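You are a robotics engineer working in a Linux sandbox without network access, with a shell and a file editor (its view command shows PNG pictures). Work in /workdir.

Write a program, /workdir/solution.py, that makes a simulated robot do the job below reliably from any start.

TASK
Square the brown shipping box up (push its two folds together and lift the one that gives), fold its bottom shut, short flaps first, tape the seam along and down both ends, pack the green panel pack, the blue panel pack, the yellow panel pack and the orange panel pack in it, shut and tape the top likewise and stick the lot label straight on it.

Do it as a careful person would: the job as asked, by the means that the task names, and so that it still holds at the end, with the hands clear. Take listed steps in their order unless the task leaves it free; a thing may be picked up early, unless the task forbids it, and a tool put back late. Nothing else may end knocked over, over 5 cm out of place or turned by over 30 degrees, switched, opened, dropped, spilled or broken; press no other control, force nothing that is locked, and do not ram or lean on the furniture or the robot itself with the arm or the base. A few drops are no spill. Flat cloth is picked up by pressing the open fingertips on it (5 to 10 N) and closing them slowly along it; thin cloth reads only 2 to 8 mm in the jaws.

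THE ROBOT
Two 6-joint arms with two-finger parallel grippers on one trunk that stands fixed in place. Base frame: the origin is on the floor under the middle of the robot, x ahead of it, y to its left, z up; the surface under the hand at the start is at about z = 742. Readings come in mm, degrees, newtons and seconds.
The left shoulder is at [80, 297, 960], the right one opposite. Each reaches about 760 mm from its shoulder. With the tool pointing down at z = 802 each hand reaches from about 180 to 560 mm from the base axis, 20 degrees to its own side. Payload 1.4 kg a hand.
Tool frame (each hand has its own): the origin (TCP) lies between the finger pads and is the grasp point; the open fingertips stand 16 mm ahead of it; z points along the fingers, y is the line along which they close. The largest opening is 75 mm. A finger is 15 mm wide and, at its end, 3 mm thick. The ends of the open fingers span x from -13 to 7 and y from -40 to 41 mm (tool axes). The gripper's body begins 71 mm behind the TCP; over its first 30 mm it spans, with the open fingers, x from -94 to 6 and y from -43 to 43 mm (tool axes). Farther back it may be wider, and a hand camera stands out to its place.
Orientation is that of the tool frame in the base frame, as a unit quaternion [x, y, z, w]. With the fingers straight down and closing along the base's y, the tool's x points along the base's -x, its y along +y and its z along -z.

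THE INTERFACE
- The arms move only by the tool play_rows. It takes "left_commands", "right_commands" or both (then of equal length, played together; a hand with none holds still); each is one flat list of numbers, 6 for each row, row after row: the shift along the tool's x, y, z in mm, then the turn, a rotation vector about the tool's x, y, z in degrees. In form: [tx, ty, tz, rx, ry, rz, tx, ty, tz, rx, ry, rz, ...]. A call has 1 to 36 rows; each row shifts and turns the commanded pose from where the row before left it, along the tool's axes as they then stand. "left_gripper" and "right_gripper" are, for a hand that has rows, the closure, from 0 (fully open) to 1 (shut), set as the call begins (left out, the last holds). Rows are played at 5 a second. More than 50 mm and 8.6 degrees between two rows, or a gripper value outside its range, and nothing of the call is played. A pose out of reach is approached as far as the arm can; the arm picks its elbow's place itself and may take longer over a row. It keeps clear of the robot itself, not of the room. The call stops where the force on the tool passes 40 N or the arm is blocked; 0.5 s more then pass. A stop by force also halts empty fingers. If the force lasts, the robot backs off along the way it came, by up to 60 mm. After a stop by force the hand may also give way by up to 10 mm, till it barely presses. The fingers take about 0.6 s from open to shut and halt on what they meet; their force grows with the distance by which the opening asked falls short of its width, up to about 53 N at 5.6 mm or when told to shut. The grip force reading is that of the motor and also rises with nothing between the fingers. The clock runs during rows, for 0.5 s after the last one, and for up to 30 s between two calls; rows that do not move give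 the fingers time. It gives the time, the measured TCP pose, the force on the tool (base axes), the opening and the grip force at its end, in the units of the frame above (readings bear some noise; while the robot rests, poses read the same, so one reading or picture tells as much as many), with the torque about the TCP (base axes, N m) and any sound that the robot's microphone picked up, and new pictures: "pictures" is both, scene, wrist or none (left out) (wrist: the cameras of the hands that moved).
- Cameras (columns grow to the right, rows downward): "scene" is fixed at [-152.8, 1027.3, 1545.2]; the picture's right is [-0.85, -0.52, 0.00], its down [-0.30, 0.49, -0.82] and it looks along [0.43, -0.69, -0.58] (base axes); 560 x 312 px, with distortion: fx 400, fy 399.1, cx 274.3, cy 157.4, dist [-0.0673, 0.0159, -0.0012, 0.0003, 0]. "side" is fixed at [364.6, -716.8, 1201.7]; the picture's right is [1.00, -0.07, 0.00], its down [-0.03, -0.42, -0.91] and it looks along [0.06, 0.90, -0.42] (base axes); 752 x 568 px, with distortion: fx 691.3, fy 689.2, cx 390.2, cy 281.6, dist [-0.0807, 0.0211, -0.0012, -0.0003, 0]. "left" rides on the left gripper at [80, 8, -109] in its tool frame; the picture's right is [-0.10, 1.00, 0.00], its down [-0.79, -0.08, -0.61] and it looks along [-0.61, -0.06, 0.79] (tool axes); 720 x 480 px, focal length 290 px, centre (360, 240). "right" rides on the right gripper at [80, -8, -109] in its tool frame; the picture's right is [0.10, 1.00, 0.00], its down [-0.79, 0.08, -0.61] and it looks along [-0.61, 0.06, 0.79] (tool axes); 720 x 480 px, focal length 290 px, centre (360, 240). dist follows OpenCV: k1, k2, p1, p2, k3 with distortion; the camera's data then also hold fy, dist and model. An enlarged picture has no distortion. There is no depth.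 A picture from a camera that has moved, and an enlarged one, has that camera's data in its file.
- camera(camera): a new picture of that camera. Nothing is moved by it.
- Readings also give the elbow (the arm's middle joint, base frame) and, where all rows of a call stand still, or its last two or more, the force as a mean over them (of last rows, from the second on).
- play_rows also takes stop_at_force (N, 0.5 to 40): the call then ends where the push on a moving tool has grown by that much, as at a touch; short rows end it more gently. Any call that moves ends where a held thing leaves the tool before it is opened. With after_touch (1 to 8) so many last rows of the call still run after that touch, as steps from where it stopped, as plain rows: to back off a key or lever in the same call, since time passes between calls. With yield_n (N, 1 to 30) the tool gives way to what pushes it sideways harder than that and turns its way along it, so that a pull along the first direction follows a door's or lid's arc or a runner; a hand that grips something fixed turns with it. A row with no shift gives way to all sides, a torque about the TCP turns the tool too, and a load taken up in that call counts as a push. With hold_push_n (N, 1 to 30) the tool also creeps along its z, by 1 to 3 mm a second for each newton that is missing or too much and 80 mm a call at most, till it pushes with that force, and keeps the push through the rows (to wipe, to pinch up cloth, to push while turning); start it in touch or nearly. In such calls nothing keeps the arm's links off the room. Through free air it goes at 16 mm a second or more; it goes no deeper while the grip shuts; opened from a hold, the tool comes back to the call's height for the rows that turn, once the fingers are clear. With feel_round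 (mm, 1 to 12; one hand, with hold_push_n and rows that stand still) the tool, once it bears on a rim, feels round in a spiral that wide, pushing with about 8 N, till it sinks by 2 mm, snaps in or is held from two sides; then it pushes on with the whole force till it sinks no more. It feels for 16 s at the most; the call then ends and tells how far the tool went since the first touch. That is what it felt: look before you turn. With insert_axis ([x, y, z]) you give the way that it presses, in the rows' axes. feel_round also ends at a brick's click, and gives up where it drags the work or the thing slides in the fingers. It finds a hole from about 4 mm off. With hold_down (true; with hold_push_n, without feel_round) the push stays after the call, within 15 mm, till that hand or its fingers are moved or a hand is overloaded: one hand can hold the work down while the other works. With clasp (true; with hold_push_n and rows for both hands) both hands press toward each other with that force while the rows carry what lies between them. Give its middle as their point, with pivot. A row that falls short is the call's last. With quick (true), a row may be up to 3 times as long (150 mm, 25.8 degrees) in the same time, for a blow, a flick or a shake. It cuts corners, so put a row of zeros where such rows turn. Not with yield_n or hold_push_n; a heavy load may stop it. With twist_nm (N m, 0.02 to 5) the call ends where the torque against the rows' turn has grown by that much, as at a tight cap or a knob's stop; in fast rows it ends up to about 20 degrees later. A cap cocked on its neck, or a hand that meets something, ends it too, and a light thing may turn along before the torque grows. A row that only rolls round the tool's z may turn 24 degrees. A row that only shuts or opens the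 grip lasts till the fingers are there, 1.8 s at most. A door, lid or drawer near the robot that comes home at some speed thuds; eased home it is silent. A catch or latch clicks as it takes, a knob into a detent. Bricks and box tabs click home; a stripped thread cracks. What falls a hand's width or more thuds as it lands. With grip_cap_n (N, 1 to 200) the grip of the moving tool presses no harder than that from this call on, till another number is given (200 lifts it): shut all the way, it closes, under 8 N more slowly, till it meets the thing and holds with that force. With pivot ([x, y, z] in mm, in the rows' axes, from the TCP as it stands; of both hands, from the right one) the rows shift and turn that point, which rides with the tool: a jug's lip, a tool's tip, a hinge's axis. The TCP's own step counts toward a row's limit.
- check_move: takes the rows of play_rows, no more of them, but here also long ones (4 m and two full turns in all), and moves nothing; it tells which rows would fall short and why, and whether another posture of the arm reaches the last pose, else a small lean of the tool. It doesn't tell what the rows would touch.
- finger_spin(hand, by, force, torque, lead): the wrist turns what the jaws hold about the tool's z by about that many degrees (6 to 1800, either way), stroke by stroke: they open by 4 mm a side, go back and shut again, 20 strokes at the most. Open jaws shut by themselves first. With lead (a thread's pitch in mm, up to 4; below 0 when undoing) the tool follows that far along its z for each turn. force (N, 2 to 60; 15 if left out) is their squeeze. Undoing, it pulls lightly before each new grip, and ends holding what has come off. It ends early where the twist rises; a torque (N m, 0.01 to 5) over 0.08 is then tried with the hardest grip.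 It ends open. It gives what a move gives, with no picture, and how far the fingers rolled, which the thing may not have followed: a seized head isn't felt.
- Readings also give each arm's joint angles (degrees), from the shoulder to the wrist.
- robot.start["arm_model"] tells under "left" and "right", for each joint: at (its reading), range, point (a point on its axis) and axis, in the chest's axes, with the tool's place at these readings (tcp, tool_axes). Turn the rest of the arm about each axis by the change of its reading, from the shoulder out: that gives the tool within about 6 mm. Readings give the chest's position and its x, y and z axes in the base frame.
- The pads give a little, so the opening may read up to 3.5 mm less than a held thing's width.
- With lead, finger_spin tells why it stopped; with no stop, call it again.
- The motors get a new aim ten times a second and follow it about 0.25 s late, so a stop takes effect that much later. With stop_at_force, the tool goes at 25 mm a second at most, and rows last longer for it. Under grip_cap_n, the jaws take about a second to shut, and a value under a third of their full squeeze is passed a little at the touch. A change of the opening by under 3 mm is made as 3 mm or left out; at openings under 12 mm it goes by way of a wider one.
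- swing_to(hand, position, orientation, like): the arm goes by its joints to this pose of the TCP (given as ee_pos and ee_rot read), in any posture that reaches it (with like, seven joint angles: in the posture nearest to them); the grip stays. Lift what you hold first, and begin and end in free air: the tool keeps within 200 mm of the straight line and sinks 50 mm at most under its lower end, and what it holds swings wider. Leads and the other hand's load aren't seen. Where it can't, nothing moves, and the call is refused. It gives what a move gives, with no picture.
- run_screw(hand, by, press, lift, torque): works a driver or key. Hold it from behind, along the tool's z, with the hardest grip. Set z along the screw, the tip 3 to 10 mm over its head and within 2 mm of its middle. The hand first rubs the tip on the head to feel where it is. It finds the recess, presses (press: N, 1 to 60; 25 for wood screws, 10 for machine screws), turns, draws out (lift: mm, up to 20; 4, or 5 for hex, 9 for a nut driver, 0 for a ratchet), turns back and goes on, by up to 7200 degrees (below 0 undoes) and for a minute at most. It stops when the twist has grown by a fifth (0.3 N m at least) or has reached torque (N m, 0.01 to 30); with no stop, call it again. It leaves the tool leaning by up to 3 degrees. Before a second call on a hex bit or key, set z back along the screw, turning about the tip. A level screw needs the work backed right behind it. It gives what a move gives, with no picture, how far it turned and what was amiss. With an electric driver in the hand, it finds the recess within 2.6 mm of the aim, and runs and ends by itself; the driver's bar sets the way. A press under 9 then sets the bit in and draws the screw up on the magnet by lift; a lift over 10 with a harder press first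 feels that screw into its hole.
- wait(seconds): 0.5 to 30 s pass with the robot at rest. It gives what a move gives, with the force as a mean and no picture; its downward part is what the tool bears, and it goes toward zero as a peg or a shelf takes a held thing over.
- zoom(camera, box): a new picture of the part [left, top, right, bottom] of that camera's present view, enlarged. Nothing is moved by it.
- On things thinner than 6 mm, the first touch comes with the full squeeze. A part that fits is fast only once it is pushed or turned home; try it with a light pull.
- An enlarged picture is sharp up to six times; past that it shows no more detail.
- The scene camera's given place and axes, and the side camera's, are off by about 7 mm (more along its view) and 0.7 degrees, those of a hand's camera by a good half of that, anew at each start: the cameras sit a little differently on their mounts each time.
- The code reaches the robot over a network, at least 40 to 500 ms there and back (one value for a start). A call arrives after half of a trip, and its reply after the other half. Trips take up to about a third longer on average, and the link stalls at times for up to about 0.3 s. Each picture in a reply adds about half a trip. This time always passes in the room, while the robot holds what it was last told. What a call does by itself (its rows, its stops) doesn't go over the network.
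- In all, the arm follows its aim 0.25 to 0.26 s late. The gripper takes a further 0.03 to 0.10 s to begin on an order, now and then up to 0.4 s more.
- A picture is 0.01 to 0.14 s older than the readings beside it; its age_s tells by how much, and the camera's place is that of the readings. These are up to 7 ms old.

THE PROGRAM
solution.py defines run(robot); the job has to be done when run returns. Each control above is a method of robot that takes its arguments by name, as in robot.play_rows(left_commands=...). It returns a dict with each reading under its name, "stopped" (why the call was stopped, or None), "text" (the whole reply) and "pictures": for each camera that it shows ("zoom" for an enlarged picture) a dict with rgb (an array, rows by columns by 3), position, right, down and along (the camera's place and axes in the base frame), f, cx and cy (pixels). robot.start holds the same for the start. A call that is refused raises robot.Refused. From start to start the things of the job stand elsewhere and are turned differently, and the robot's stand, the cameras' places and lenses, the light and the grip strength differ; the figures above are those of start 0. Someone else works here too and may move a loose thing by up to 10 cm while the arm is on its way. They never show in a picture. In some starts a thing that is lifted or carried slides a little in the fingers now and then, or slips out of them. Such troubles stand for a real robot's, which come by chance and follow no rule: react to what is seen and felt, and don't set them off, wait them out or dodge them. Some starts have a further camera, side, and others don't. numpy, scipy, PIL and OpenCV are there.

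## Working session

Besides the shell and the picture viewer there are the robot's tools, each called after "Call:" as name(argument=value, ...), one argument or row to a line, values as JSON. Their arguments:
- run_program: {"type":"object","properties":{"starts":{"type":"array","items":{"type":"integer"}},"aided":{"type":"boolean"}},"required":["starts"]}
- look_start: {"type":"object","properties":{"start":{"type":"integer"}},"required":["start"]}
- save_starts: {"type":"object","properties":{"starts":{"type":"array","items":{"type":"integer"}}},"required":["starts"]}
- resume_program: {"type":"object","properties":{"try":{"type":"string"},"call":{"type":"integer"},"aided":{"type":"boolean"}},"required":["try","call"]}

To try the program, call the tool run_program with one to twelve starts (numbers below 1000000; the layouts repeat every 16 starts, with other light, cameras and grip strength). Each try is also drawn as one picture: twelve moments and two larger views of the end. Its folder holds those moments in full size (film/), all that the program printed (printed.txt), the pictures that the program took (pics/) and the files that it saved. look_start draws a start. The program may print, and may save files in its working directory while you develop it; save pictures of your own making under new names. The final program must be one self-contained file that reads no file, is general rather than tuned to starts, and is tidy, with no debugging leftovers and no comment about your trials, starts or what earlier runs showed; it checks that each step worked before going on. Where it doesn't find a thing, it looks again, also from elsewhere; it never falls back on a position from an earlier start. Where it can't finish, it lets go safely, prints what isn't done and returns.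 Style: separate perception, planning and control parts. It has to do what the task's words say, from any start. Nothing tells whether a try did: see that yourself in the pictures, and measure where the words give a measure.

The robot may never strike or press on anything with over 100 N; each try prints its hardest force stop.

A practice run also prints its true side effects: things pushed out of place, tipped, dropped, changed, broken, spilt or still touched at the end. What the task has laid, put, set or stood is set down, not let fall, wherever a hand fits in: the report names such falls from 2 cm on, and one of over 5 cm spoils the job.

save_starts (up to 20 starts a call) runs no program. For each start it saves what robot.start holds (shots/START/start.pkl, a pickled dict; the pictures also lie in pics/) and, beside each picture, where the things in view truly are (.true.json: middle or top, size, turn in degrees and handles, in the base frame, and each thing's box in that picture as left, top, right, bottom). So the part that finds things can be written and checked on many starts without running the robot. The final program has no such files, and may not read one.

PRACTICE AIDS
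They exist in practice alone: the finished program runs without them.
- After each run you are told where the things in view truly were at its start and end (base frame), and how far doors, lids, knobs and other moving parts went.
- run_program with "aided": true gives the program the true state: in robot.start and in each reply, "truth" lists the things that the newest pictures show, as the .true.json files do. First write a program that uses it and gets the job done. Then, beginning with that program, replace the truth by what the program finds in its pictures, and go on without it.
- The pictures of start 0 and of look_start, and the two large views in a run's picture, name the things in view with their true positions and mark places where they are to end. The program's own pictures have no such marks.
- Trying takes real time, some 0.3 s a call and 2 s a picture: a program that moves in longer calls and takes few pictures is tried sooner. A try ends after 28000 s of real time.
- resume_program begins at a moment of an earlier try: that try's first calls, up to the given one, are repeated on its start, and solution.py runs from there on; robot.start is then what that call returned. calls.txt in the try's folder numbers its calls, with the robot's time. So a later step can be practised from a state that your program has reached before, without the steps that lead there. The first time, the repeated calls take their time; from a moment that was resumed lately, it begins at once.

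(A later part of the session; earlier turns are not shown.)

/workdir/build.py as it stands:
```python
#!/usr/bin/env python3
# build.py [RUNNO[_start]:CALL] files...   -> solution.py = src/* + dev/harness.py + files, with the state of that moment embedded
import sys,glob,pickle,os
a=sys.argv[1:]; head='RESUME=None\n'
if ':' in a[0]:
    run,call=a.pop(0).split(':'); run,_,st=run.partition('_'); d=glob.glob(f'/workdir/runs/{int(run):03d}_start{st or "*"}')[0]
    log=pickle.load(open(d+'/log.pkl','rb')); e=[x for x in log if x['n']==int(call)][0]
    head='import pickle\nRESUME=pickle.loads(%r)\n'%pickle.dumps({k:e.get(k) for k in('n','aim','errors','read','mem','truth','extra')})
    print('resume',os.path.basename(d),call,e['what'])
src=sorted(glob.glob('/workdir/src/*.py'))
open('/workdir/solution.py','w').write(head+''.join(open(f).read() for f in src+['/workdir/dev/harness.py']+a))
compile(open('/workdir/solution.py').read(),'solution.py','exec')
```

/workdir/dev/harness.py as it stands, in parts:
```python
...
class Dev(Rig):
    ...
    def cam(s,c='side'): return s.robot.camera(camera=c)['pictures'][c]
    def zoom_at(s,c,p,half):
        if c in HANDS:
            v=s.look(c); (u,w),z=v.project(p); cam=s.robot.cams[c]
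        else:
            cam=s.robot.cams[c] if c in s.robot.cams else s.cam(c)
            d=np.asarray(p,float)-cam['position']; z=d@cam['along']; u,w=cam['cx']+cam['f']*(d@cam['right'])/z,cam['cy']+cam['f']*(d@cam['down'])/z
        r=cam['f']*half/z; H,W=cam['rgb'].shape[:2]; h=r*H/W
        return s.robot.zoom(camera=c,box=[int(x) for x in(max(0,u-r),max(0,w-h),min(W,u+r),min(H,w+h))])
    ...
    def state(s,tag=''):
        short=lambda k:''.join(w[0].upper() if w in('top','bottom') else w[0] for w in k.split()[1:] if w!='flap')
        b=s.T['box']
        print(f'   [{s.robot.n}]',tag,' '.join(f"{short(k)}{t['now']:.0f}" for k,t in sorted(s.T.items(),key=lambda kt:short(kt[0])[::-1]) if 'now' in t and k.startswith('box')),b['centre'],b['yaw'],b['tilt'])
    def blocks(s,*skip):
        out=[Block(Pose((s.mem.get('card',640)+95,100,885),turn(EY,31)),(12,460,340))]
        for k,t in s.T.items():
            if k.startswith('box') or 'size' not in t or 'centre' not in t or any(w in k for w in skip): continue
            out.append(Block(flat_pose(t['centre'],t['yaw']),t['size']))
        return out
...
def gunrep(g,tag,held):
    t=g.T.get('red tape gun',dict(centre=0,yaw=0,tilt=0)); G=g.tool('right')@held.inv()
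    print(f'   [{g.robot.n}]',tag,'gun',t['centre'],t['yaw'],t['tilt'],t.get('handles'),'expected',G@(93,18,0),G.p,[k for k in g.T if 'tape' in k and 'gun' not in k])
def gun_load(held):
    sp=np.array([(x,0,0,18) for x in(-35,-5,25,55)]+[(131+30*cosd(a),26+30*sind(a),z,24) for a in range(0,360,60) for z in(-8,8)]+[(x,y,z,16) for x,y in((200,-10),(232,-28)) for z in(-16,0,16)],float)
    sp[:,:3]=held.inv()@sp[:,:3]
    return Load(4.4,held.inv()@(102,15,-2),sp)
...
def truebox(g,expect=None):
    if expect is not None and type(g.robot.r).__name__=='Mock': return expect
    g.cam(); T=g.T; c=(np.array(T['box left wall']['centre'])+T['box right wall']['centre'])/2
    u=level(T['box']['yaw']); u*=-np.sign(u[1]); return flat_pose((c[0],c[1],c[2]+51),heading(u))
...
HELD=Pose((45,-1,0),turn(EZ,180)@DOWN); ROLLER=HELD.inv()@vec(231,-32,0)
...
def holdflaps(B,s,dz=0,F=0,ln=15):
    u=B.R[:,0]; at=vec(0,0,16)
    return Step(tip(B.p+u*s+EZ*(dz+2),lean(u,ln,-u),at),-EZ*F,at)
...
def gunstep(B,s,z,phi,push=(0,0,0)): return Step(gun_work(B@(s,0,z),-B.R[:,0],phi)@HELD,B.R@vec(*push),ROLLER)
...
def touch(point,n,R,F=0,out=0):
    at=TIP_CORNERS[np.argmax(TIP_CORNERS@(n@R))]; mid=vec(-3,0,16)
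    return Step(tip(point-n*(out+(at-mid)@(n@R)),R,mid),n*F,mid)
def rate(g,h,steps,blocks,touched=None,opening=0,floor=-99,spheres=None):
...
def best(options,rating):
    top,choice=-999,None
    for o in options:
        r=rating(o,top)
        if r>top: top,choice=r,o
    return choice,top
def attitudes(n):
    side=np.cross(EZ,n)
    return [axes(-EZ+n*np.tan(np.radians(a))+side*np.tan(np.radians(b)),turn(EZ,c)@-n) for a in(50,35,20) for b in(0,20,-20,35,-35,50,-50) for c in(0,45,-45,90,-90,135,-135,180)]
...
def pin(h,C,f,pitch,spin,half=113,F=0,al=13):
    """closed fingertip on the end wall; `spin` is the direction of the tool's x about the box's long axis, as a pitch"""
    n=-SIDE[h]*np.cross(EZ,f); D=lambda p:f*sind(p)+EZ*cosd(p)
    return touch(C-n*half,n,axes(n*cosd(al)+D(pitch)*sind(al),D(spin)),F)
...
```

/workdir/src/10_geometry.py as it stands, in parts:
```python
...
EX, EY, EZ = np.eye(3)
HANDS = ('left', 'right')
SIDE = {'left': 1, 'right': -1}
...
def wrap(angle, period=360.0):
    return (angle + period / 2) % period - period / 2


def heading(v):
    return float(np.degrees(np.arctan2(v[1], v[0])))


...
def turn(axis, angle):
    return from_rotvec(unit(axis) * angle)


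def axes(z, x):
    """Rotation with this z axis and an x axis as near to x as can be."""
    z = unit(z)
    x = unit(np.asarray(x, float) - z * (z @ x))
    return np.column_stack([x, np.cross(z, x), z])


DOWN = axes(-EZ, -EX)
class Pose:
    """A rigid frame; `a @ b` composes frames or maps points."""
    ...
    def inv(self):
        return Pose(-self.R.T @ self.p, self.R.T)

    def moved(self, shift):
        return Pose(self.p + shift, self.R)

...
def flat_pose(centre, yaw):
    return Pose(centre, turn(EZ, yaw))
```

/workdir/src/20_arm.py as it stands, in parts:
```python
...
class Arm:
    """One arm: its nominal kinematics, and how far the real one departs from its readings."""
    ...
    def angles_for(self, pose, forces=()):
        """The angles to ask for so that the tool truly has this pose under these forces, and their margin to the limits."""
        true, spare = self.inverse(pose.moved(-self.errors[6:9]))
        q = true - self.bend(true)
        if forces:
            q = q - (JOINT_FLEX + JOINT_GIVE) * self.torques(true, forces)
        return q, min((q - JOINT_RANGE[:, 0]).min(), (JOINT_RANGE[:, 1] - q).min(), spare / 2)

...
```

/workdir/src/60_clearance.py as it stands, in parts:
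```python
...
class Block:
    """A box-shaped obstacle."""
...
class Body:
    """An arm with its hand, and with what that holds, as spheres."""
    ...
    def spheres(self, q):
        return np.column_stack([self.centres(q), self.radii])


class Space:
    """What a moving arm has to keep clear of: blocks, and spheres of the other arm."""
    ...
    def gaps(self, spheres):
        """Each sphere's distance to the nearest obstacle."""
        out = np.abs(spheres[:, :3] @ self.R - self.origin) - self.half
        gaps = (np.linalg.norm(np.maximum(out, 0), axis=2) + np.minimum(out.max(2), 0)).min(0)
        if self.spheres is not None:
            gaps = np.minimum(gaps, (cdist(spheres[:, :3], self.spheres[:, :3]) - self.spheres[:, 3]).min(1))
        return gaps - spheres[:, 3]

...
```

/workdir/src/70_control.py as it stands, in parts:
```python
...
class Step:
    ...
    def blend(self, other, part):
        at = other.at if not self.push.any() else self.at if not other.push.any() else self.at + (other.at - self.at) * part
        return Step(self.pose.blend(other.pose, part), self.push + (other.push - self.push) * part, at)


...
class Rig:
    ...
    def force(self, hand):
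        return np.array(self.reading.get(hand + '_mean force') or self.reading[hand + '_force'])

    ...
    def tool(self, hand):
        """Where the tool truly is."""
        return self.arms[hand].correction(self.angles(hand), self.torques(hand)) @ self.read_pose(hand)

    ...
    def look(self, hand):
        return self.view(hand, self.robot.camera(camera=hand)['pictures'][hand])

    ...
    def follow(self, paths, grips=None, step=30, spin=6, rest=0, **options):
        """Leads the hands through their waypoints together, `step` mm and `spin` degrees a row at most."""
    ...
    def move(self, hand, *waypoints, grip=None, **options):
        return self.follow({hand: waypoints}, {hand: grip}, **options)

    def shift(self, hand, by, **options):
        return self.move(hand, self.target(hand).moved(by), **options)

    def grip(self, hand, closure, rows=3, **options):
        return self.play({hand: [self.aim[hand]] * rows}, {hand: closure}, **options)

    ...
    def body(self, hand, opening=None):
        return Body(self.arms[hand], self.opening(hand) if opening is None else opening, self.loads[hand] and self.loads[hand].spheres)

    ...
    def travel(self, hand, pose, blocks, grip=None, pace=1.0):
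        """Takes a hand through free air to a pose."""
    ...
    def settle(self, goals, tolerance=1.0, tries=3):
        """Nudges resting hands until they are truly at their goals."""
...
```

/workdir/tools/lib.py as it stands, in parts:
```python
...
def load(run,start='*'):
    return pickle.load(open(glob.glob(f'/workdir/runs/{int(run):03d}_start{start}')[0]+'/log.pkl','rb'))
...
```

```bash
cd /workdir
cat >> dev/harness.py <<'EOF'
def slide(g,B,to,z=-28):
    box=Block(Pose(B.p-EZ*25,B.R),(230,160,160)); P=[B.blend(to,k) for k in np.linspace(0,1,5)]; paths={}
    for h in HANDS:
        T=lambda p,o,half=113,F=0:pin(h,p.p+EZ*z,p.R[:,1],*o,half,F,14)
        o,sc=best([(p,s) for p in range(130,221,15) for s in range(-180,180,30)],lambda o,f:rate(g,h,[T(P[0],o,135),T(P[0],o,113,6),T(P[-1],o,113,6),T(P[-1],o,135)],g.blocks('pack'),floor=f)); print(h,o,round(sc))
        g.travel(h,T(B,o,135).pose,g.blocks('pack')+[box],grip=1)
        paths[h]=[T(B,o)]+[T(p,o,113,6) for p in P]+[T(to,o),T(to,o,135)]
    g.follow(paths,step=8)
def tape(g,B,skip='gun'):
    W=lambda *a:gunstep(B,*a); H=lambda *a:holdflaps(B,-60,*a,30); blocks=g.blocks('gun',skip)
    def rep(tag):
        G=g.tool('right')@HELD.inv(); r=B.inv()@(g.tool('right')@ROLLER)
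        print(f'[{g.robot.n}]',tag,'roller',r,'phi',round(np.degrees(np.arcsin(-G.R[:,0]@B.R[:,0])),1),'F',g.force('right')@B.R,g.force('left')@B.R)
    shut=Block(Pose(B.p-EZ*88,B.R),(226,156,176))
    swept=np.vstack([g.body('right').spheres(g.arms['right'].angles_for(W(*a).pose)[0]) for a in ((45,14,5),(0,14,-5),(-30,14,-12),(-60,14,-20),(-108,14,-38),(-125,-48,-48),(-150,60,-20))])
    S=lambda o,F=0,out=0:touch(B@(o[0],56,1.5),-EZ,o[1],F,out)
    o,sc=best([(s,R) for s in(0,40,-40) for R in attitudes(-B.R[:,1])+attitudes(B.R[:,0])],lambda o,f:rate(g,'left',[S(o,10),S(o,0,25)],blocks,[shut]*2,floor=f,spheres=swept)); print('left',sc,o[0],o[1][:,2]*10,o[1][:,0]*10)
    g.move('left',H(45,0),H(30,11),H(0,11),step=8,rest=2); g.grip('left',.6); g.cam(); g.state('held')
    g.travel('right',W(150,-55,10).pose,blocks+[shut])
    g.move('right',W(125,-55,10),W(125,-55,10,(-5.5,0,0)),step=8,rest=2); rep('press')
    g.move('right',W(125,-12,10,(-5.5,0,0)),W(125,-12,10),step=8); rep('up')
    g.move('right',W(126,10,10),W(118,17,10),W(102,14,10),W(102,14,10,(0,0,-6.5)),step=8,rest=1); rep('corner')
    g.move('right',W(45,14,5,(0,0,-6.5)),step=8,rest=1); rep('top'); g.cam(); g.state()
    g.move('left',H(0,0),H(30,0),step=12)
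    g.travel('left',S(o,0,25).pose,blocks+[shut],grip=1); g.move('left',S(o),S(o,14),step=8)
    g.move('right',W(0,14,-5,(0,0,-6.5)),W(-60,14,-20,(0,0,-6.5)),W(-101,14,-38,(0,0,-6.5)),W(-101,14,-38),step=8); rep('end'); g.cam(); g.state()
    g.move('right',W(-118,16,-44),W(-128,6,-48),W(-125,-12,-48),W(-125,-12,-48,(5.5,0,0)),step=8,rest=1); rep('edge')
    g.move('right',W(-125,-55,-48,(5.5,0,0)),step=8,rest=1); rep('down'); g.cam(); g.state()
    for phi in (-40,-34,-28,-22):
        g.move('right',W(-125,-55,phi,(4,0,0)),step=8,rest=1); rep('cut')
        if 'snap' in g.reading['text']: break
    g.move('right',W(-125,-55,phi),W(-150,-50,-35),step=8,rest=1); rep('away')
    g.move('right',W(-150,60,-20),step=12); g.move('left',S(o),S(o,0,40),step=12)
    g.travel('left',Pose((300,420,960),DOWN),blocks+[shut]); g.zoom_at('scene',B@(-60,0,-20),220); g.zoom_at('side',B@(0,0,0),170); g.state()
EOF
cat > dev/e33.py <<'EOF'
def main(g):
    B=flat_pose((394,1,844),-91); to=flat_pose((420,-50,844),-88)
    slide(g,B,to); B=truebox(g,to); print(B.p,heading(B.R[:,0])); g.state('slid')
    box=Block(Pose(B.p-EZ*25,B.R),(230,160,160))
    G=flat_pose((325,-542,769),44); held=HELD
    g.travel('left',holdflaps(B,-60,75,0,30).pose,g.blocks('pack')+[box],grip=0)
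    g.travel('right',(G@held).moved(EZ*80),g.blocks('pack')+[box],grip=0)
    g.move('right',G@held,step=15); g.settle({'right':G@held}); g.grip('right',1,grip_cap_n=200); g.loads['right']=gun_load(held)
    g.shift('right',EZ*50,step=8); g.shift('right',EZ*130,step=15); g.look('right'); gunrep(g,'lifted',held)
    tape(g,B,'pack')
EOF
./build.py 52:260 dev/e33.py; tools/dry.py 128 | grep -E 'UNR|EXC|dry|^left|^right' | cut -c1-200
```

```text
resume 052_start0 260 camera
left (160, -90) 27
right (160, -120) 15
left -31.55389303666719 -40 [ 0.3 -7.7 -6.4] [-10.   -0.3  -0. ]
EXC Failure('no free way for the left arm') ['run:829', 'main:1006', 'tape:996', 'travel:731', 'find_route:568']
dry time 619
```

```bash
cd /workdir && cat > /tmp/a.py <<'EOF'
exec(open('/workdir/tools/lib.py').read())
arm=Arm('right'); load=gun_load(HELD); body=Body(arm,22,load.spheres); la=Arm('left'); lb=Body(la,0)
def att(n):
    side=np.cross(EZ,n)
    return [axes(-EZ+n*np.tan(np.radians(a))+side*np.tan(np.radians(b)),turn(EZ,c)@-n) for a in(65,50,35,20) for b in(0,30,-30,50,-50,65,-65) for c in(0,45,-45,90,-90,135,-135,180)]
def score(B,keys):
    swept=np.vstack([body.spheres(arm.angles_for(gunstep(B,*a).pose)[0]) for a in keys])
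    sp=Space([],swept); shut=Space([Block(Pose(B.p-EZ*88,B.R),(226,156,176))]); top=(-99,)
    for s in(-70,0,60):
        for R in att(-B.R[:,1]):
            st=touch(B@(s,62,1.5),-EZ,R,14); m=3*la.angles_for(st.pose,[(st.at,-st.push)])[1]
            if m<=top[0]: continue
            S=lb.spheres(la.angles_for(st.pose)[0]); c=min(m,sp.gaps(S).min(),(shut.gaps(S)+np.maximum(0,25-.3*np.linalg.norm(S[:,:3]-st.pose@st.at,axis=1))).min())
            if c>top[0]: top=(c,s)
    return top
full=((45,14,5),(0,14,-5),(-30,14,-12),(-60,14,-20),(-101,14,-38),(-125,-12,-48),(-125,-55,-48))
for name,keys in(('full',full),('last',full[-2:])):
  for z in(919,844):
    for x,y in((400,-60),(400,-130),(460,-60),(400,0)):
        print(name,z,x,y,[(a,*[round(v) for v in score(flat_pose((x,y,z),a),keys)]) for a in(-90,-75,-60,-45)])
EOF
time python3 /tmp/a.py
```

```text
full 919 400 -60 [(-90, -36, 60), (-75, -3, -70), (-60, 25, -70), (-45, 26, -70)]
full 919 400 -130 [(-90, -12, -70), (-75, 2, -70), (-60, 25, -70), (-45, 26, -70)]
full 919 460 -60 [(-90, -40, 60), (-75, -9, -70), (-60, 21, -70), (-45, 26, -70)]
full 919 400 0 [(-90, -41, 60), (-75, -23, -70), (-60, 10, -70), (-45, 25, -70)]
full 844 400 -60 [(-90, -35, -70), (-75, 1, -70), (-60, 25, -70), (-45, 26, -70)]
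full 844 400 -130 [(-90, -20, -70), (-75, 23, -70), (-60, 25, -70), (-45, 26, -70)]
full 844 460 -60 [(-90, -42, 0), (-75, -7, -70), (-60, 24, -70), (-45, 26, -70)]
full 844 400 0 [(-90, -44, 0), (-75, -16, -70), (-60, 16, -70), (-45, 25, -70)]
last 919 400 -60 [(-90, -36, 60), (-75, 11, -70), (-60, 28, -70), (-45, 29, 0)]
last 919 400 -130 [(-90, -12, -70), (-75, 11, -70), (-60, 29, -70), (-45, 31, 60)]
last 919 460 -60 [(-90, -37, 60), (-75, -9, -70), (-60, 25, -70), (-45, 30, 0)]
last 919 400 0 [(-90, -29, 60), (-75, -19, -70), (-60, 12, -70), (-45, 27, -70)]
last 844 400 -60 [(-90, -33, 0), (-75, 22, -70), (-60, 28, -70), (-45, 30, 60)]
last 844 400 -130 [(-90, -6, -70), (-75, 26, -70), (-60, 31, 60), (-45, 31, 60)]
last 844 460 -60 [(-90, -38, 60), (-75, 12, -70), (-60, 29, -70), (-45, 31, 60)]
last 844 400 0 [(-90, -18, 60), (-75, -16, -70), (-60, 16, -70), (-45, 28, 0)]
real	0m15.650s
user	0m15.492s
sys	0m0.348s
```

```bash
cd /workdir
cat >> dev/harness.py <<'EOF'
def attitudes2(n):
    side=np.cross(EZ,n)
    return [axes(-EZ+n*np.tan(np.radians(a))+side*np.tan(np.radians(b)),turn(EZ,c)@-n) for a in(45,30,10) for b in(0,25,-25,45,-45) for c in(0,45,-45,90,-90,135,-135,180)]
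def turn_box(g,B,to,top=55,F=1.0,skip='-'):
    way=np.sign(wrap(heading(to.R[:,0])-heading(B.R[:,0]),180)); P=[B.blend(to,k) for k in np.linspace(0,1,7)]
    solid=[Block(Pose(p.p-EZ*50,p.R),(226,156,100)) for p in P]; paths={}; blocks=g.blocks(skip)
    for h in HANDS:
        s=SIDE[h]; T=lambda p,R,F=0,out=0:touch(p@(-s*80,s*way*78,-25),-s*way*p.R[:,1],R,F,out)
        R,sc=best(attitudes2(-s*way*P[3].R[:,1]),lambda R,f:rate(g,h,[T(p,R) for p in P[::3]],blocks,solid[::3],floor=f)); print(h,round(sc),R[:,2]*10,R[:,0]*10)
        g.travel(h,T(B,R,0,25).pose,blocks+[Block(Pose(B.p+EZ*(top/2-50),B.R),(230,160,100+top))],grip=1)
        paths[h]=[T(B,R)]+[T(p,R,F) for p in P]+[T(P[-1],R),T(P[-1],R,0,25)]
    g.follow(paths,step=12)
EOF
cat > dev/e33.py <<'EOF'
def main(g):
    B=flat_pose((394,1,844),-91); to=flat_pose((410,-50,844),-88)
    slide(g,B,to); B=truebox(g,to); print(B.p,heading(B.R[:,0])); g.state('slid')
    to=flat_pose(B.p,-55); turn_box(g,B,to,skip='pack'); B=truebox(g,to); print(B.p,heading(B.R[:,0])); g.state('turned')
    box=Block(Pose(B.p-EZ*25,B.R),(230,160,160))
    G=flat_pose((325,-542,769),44); held=HELD
    g.travel('left',holdflaps(B,-60,75,0,30).pose,g.blocks('pack')+[box],grip=0)
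    g.travel('right',(G@held).moved(EZ*80),g.blocks('pack')+[box],grip=0)
    g.move('right',G@held,step=15); g.settle({'right':G@held}); g.grip('right',1,grip_cap_n=200); g.loads['right']=gun_load(held)
    g.shift('right',EZ*50,step=8); g.shift('right',EZ*130,step=15); g.look('right'); gunrep(g,'lifted',held)
    tape(g,B,'pack')
EOF
./build.py 52:260 dev/e33.py; tools/dry.py 128 | grep -E 'UNR|EXC|dry|^left|^right' | cut -c1-200
```

```text
resume 052_start0 260 camera
left (160, -90) 27
right (145, -120) 16
left 16 [-0.2 -4.5 -8.9] [-9.6 -2.5  1.4]
  UNREACH left 13 14 [513.7  50.4 839.4] [17.6 79.9 13.8 82.7 63.1 40.3] -0.0
right 18 [ 6.7  2.2 -7.1] [ 6.5 -6.4  4.1]
left 17.572489483672797 -40 [-1.5 -8.5 -5.1] [-9.8  1.7 -0. ]
dry time 640
```

Call:
resume_program(
  try="runs/052_start0",
  call=260,
  aided=true,
)

```text
start 0: the program ran to its end; ended at 650 s after 48 calls; force stops 2, the hardest at 46 N; side effects: none; picture: runs/053_start0/film.png
truly, at the start (base frame, mm): brown shipping box middle [430.0, 105.0, 744.0], turned -94.0 degrees; green panel pack middle [298.0, 418.0, 760.0], turned -43.0 degrees; brown shipping box inside top [385.0, 108.0, 820.0], turned -94.0 degrees; blue panel pack middle [335.0, 299.0, 760.0], turned 27.0 degrees; yellow panel pack middle [322.0, -218.0, 761.0], turned -16.0 degrees; orange panel pack middle [494.0, -202.0, 760.0], turned 10.0 degrees; lot label middle [397.0, 425.0, 815.0], turned -84.0 degrees; brown shipping box back bottom flap middle [330.0, -38.0, 753.0], turned to 0.0 degrees (shut 90.0, open 0.0); brown shipping box right bottom flap middle [331.0, -73.0, 746.0], turned to -0.0 degrees (shut 90.0, open 0.0); brown shipping box back wall middle [418.0, -45.0,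 753.0], turned to 178.0 degrees (shut 90.0, open 0.0); brown shipping box right wall middle [415.0, -80.0, 746.0], turned to 2.0 degrees (shut 90.0, open 0.0); brown shipping box front bottom flap middle [341.0, 112.0, 744.0], turned to 0.0 degrees (shut 90.0, open 0.0); brown shipping box left bottom flap middle [348.0, 147.0, 750.0], turned to 0.0 degrees (shut 90.0, open 0.0); brown shipping box left wall middle [433.0, 140.0, 750.0], turned to 2.0 degrees (shut 90.0, open 0.0); brown shipping box back top flap middle [507.0, -52.0, 753.0], turned to 0.0 degrees (shut 90.0, open 0.0); label feeder middle [434.0, 429.0, 777.0], turned -84.0 degrees
truly, at the end (base frame, mm): brown shipping box middle [470.0, 1.0, 794.0], turned -56.0 degrees; blue panel pack middle [385.0, -53.0, 769.0], turned -56.0 degrees; yellow panel pack middle [428.0, -17.0, 809.0], turned 123.0 degrees; orange panel pack middle [380.0, -47.0, 809.0], turned 123.0 degrees; lot label middle [397.0, 425.0, 815.0], turned -84.0 degrees; label feeder middle [434.0, 429.0, 777.0], turned -84.0 degrees; brown shipping box left wall middle [344.0, 52.0, 794.0], turned to 89.8 degrees (shut 90.0, open 0.0); brown shipping box left top flap middle [365.0, 20.0, 843.0], turned to 87.2 degrees (shut 90.0, open 0.0); brown shipping box back top flap middle [368.0, -67.0, 868.0], turned to 53.1 degrees (shut 90.0, open 0.0); brown shipping box front top flap middle [445.0, -16.0, 869.0], turned to 51.9 degrees (shut 90.0, open 0.0)
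truly, parts that move: brown shipping box back bottom flap turns from 90 (shut) to 0 (open) degrees: 0 at the start, 0 to 0 on the way, 0 at the end; brown shipping box right bottom flap turns from 90 (shut) to 0 (open) degrees: -0 at the start, -0 to -0 on the way, -0 at the end; brown shipping box back wall turns from 90 (shut) to 0 (open) degrees: 178 at the start, 90.2 to 178 on the way, 90.2 at the end; brown shipping box right wall turns from 90 (shut) to 0 (open) degrees: 2 at the start, 2 to 89.8 on the way, 89.8 at the end; brown shipping box front bottom flap turns from 90 (shut) to 0 (open) degrees: 0 at the start, 0 to 0 on the way, 0 at the end; brown shipping box left bottom flap turns from 90 (shut) to 0 (open) degrees: 0 at the start, 0 to 0 on the way, 0 at the end; brown shipping box left wall turns from 90 (shut) to 0 (open) degrees: 2 at the start, 2 to 89.8 on the way, 89.8 at the end; brown shipping box back top flap turns from 90 (shut) to 0 (open) degrees: 0 at the start, 0 to 90.7 on the way, 53.1 at the end
left (160, -90) 27
right (145, -120) 16
[409.5 -47.  845. ] -90.0
   [264] slid bB90 fB90 lB90 rB90 bT52 fT51 lT87 rT87 bw90 lw90 rw90 [486.0, -47.0, 794.0] -90.0 90
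left 15 [-0.3 -4.5 -8.9] [-9.6 -2.3  1.4]
  UNREACH left 13 14 [511.5  51.1 839.7] [17.7 79.9 13.8 83.2 63.  39.2] -0.0
right 18 [ 6.7  2.1 -7.1] [ 6.3 -6.6  4.1]
[406.  -41.5 845. ] -56.0
   [268] turned bB90 fB90 lB90 rB90 bT52 fT51 lT87 rT87 bw90 lw90 rw90 [470.0, 1.0, 794.0] -56.0 90
  STOP 272 stopped in row 6 (right hand): the force on the tool passed its limit at 45 N (the readings are from after the
  STOP 274 stopped in row 2 (right hand): the force on the tool passed its limit at 46 N (the readings are from after the
   [279] lifted gun [388.0, -500.0, 769.0] 58.0 0 [[353.0, -589.0, 769.0]] expected [ 372.9 -501.   929.5] [ 319.4 -579.2  931.6] []
left 17.426844166765555 -40 [-1.6 -8.4 -5.1] [ 1.   5.  -8.6]
   [282] held bB90 fB90 lB90 rB90 bT90 fT90 lT90 rT90 bw90 lw90 rw90 [470.0, 1.0, 794.0] -56.0 90
[284] press roller [ 70.5  27.4 101.8] phi 23.7 F [ 1.2  1.2 -0.2] [-1.4 -0.4 12.5]
[285] up roller [136.9  45.2 152.3] phi 14.7 F [ 0.3 -0.2  0.1] [-1.  -0.4 12.5]
[286] corner roller [104.2  13.9 129.4] phi 17.1 F [ 0.2  0.1 -0.4] [-1.7 -0.5 12.8]
[287] top roller [ 42.4   3.2 125.2] phi 12.7 F [-0.6 -0.6 -0.7] [-0.4 -0.1 12.7]
   [288]  bB90 fB90 lB90 rB90 bT90 fT90 lT90 rT90 bw90 lw90 rw90 [470.0, 1.0, 794.0] -56.0 90
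[293] end roller [-105.    12.5  188. ] phi -28.1 F [-0.5  0.5  0.2] [ 0.  -0.1 13.3]
   [294]  bB90 fB90 lB90 rB90 bT53 fT67 lT88 rT88 bw90 lw90 rw90 [470.0, 1.0, 794.0] -56.0 90
[295] edge roller [-74.   -9.6 158.2] phi -48.2 F [-1.5 -0.2  0.1] [-1.  1. 13.]
[296] down roller [-78.3  -2.8 116.5] phi -48.4 F [-0.1 -0.2  0.5] [-0.9  1.1 14.1]
   [297]  bB90 fB90 lB90 rB90 bT53 fT67 lT88 rT88 bw90 lw90 rw90 [470.0, 1.0, 794.0] -56.0 90
[298] cut roller [-91.6   5.7 113.3] phi -38.4 F [-1.2 -0.5 -0.1] [ 0.3  0.3 13.9]
[299] cut roller [-90.4   8.2 111.9] phi -32.3 F [-1.7  0.7  0.2] [-0.2  0.8 13.4]
[300] cut roller [-90.2  12.1 110.6] phi -26.0 F [-0.9  0.6  0.5] [-0.5  0.8 13.1]
[301] cut roller [-90.5  13.9 111.6] phi -19.8 F [-0.1 -0.3 -0.2] [-0.6  0.2 12.8]
[302] away roller [-164.5   21.5  132.8] phi -24.7 F [ 0.9  0.1 -0.3] [ 0.7  0.5 12.9]
   [308]  bB90 fB90 lB90 rB90 bT53 fT52 lT87 rT87 bw90 lw90 rw90 [470.0, 1.0, 794.0] -56.0 90
```

```bash
cd /workdir; ls; ls src dev tools; wc -l src/* dev/harness.py
```

```text
build.py
dev
pics
runs
shots
solution.py
src
start0
tools
view
dev:
cal1.py
e1.py
e10.py
e11.py
e12.py
e13.py
e14.py
e15.py
e16.py
e17.py
e18.py
e19.py
e2.py
e20.py
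e21.py
e22.py
e23.py
e24.py
e25.py
e26.py
e27.py
e28.py
e29.py
e3.py
e30.py
e31.py
e32.py
e33.py
e4.py
e5.py
e6.py
e7.py
e8.py
e9.py
harness.py
lib0.py

src:
10_geometry.py
20_arm.py
30_view.py
40_calibration.py
60_clearance.py
70_control.py

tools:
anchor.py
dry.py
fitkin.py
fitkin2.py
kin.py
last.sh
layouts.py
lib.py
montage.py
ortho.py
plan.py
sfm.py
  117 src/10_geometry.py
   98 src/20_arm.py
   51 src/30_view.py
  189 src/40_calibration.py
  113 src/60_clearance.py
  177 src/70_control.py
  261 dev/harness.py
 1006 total
```

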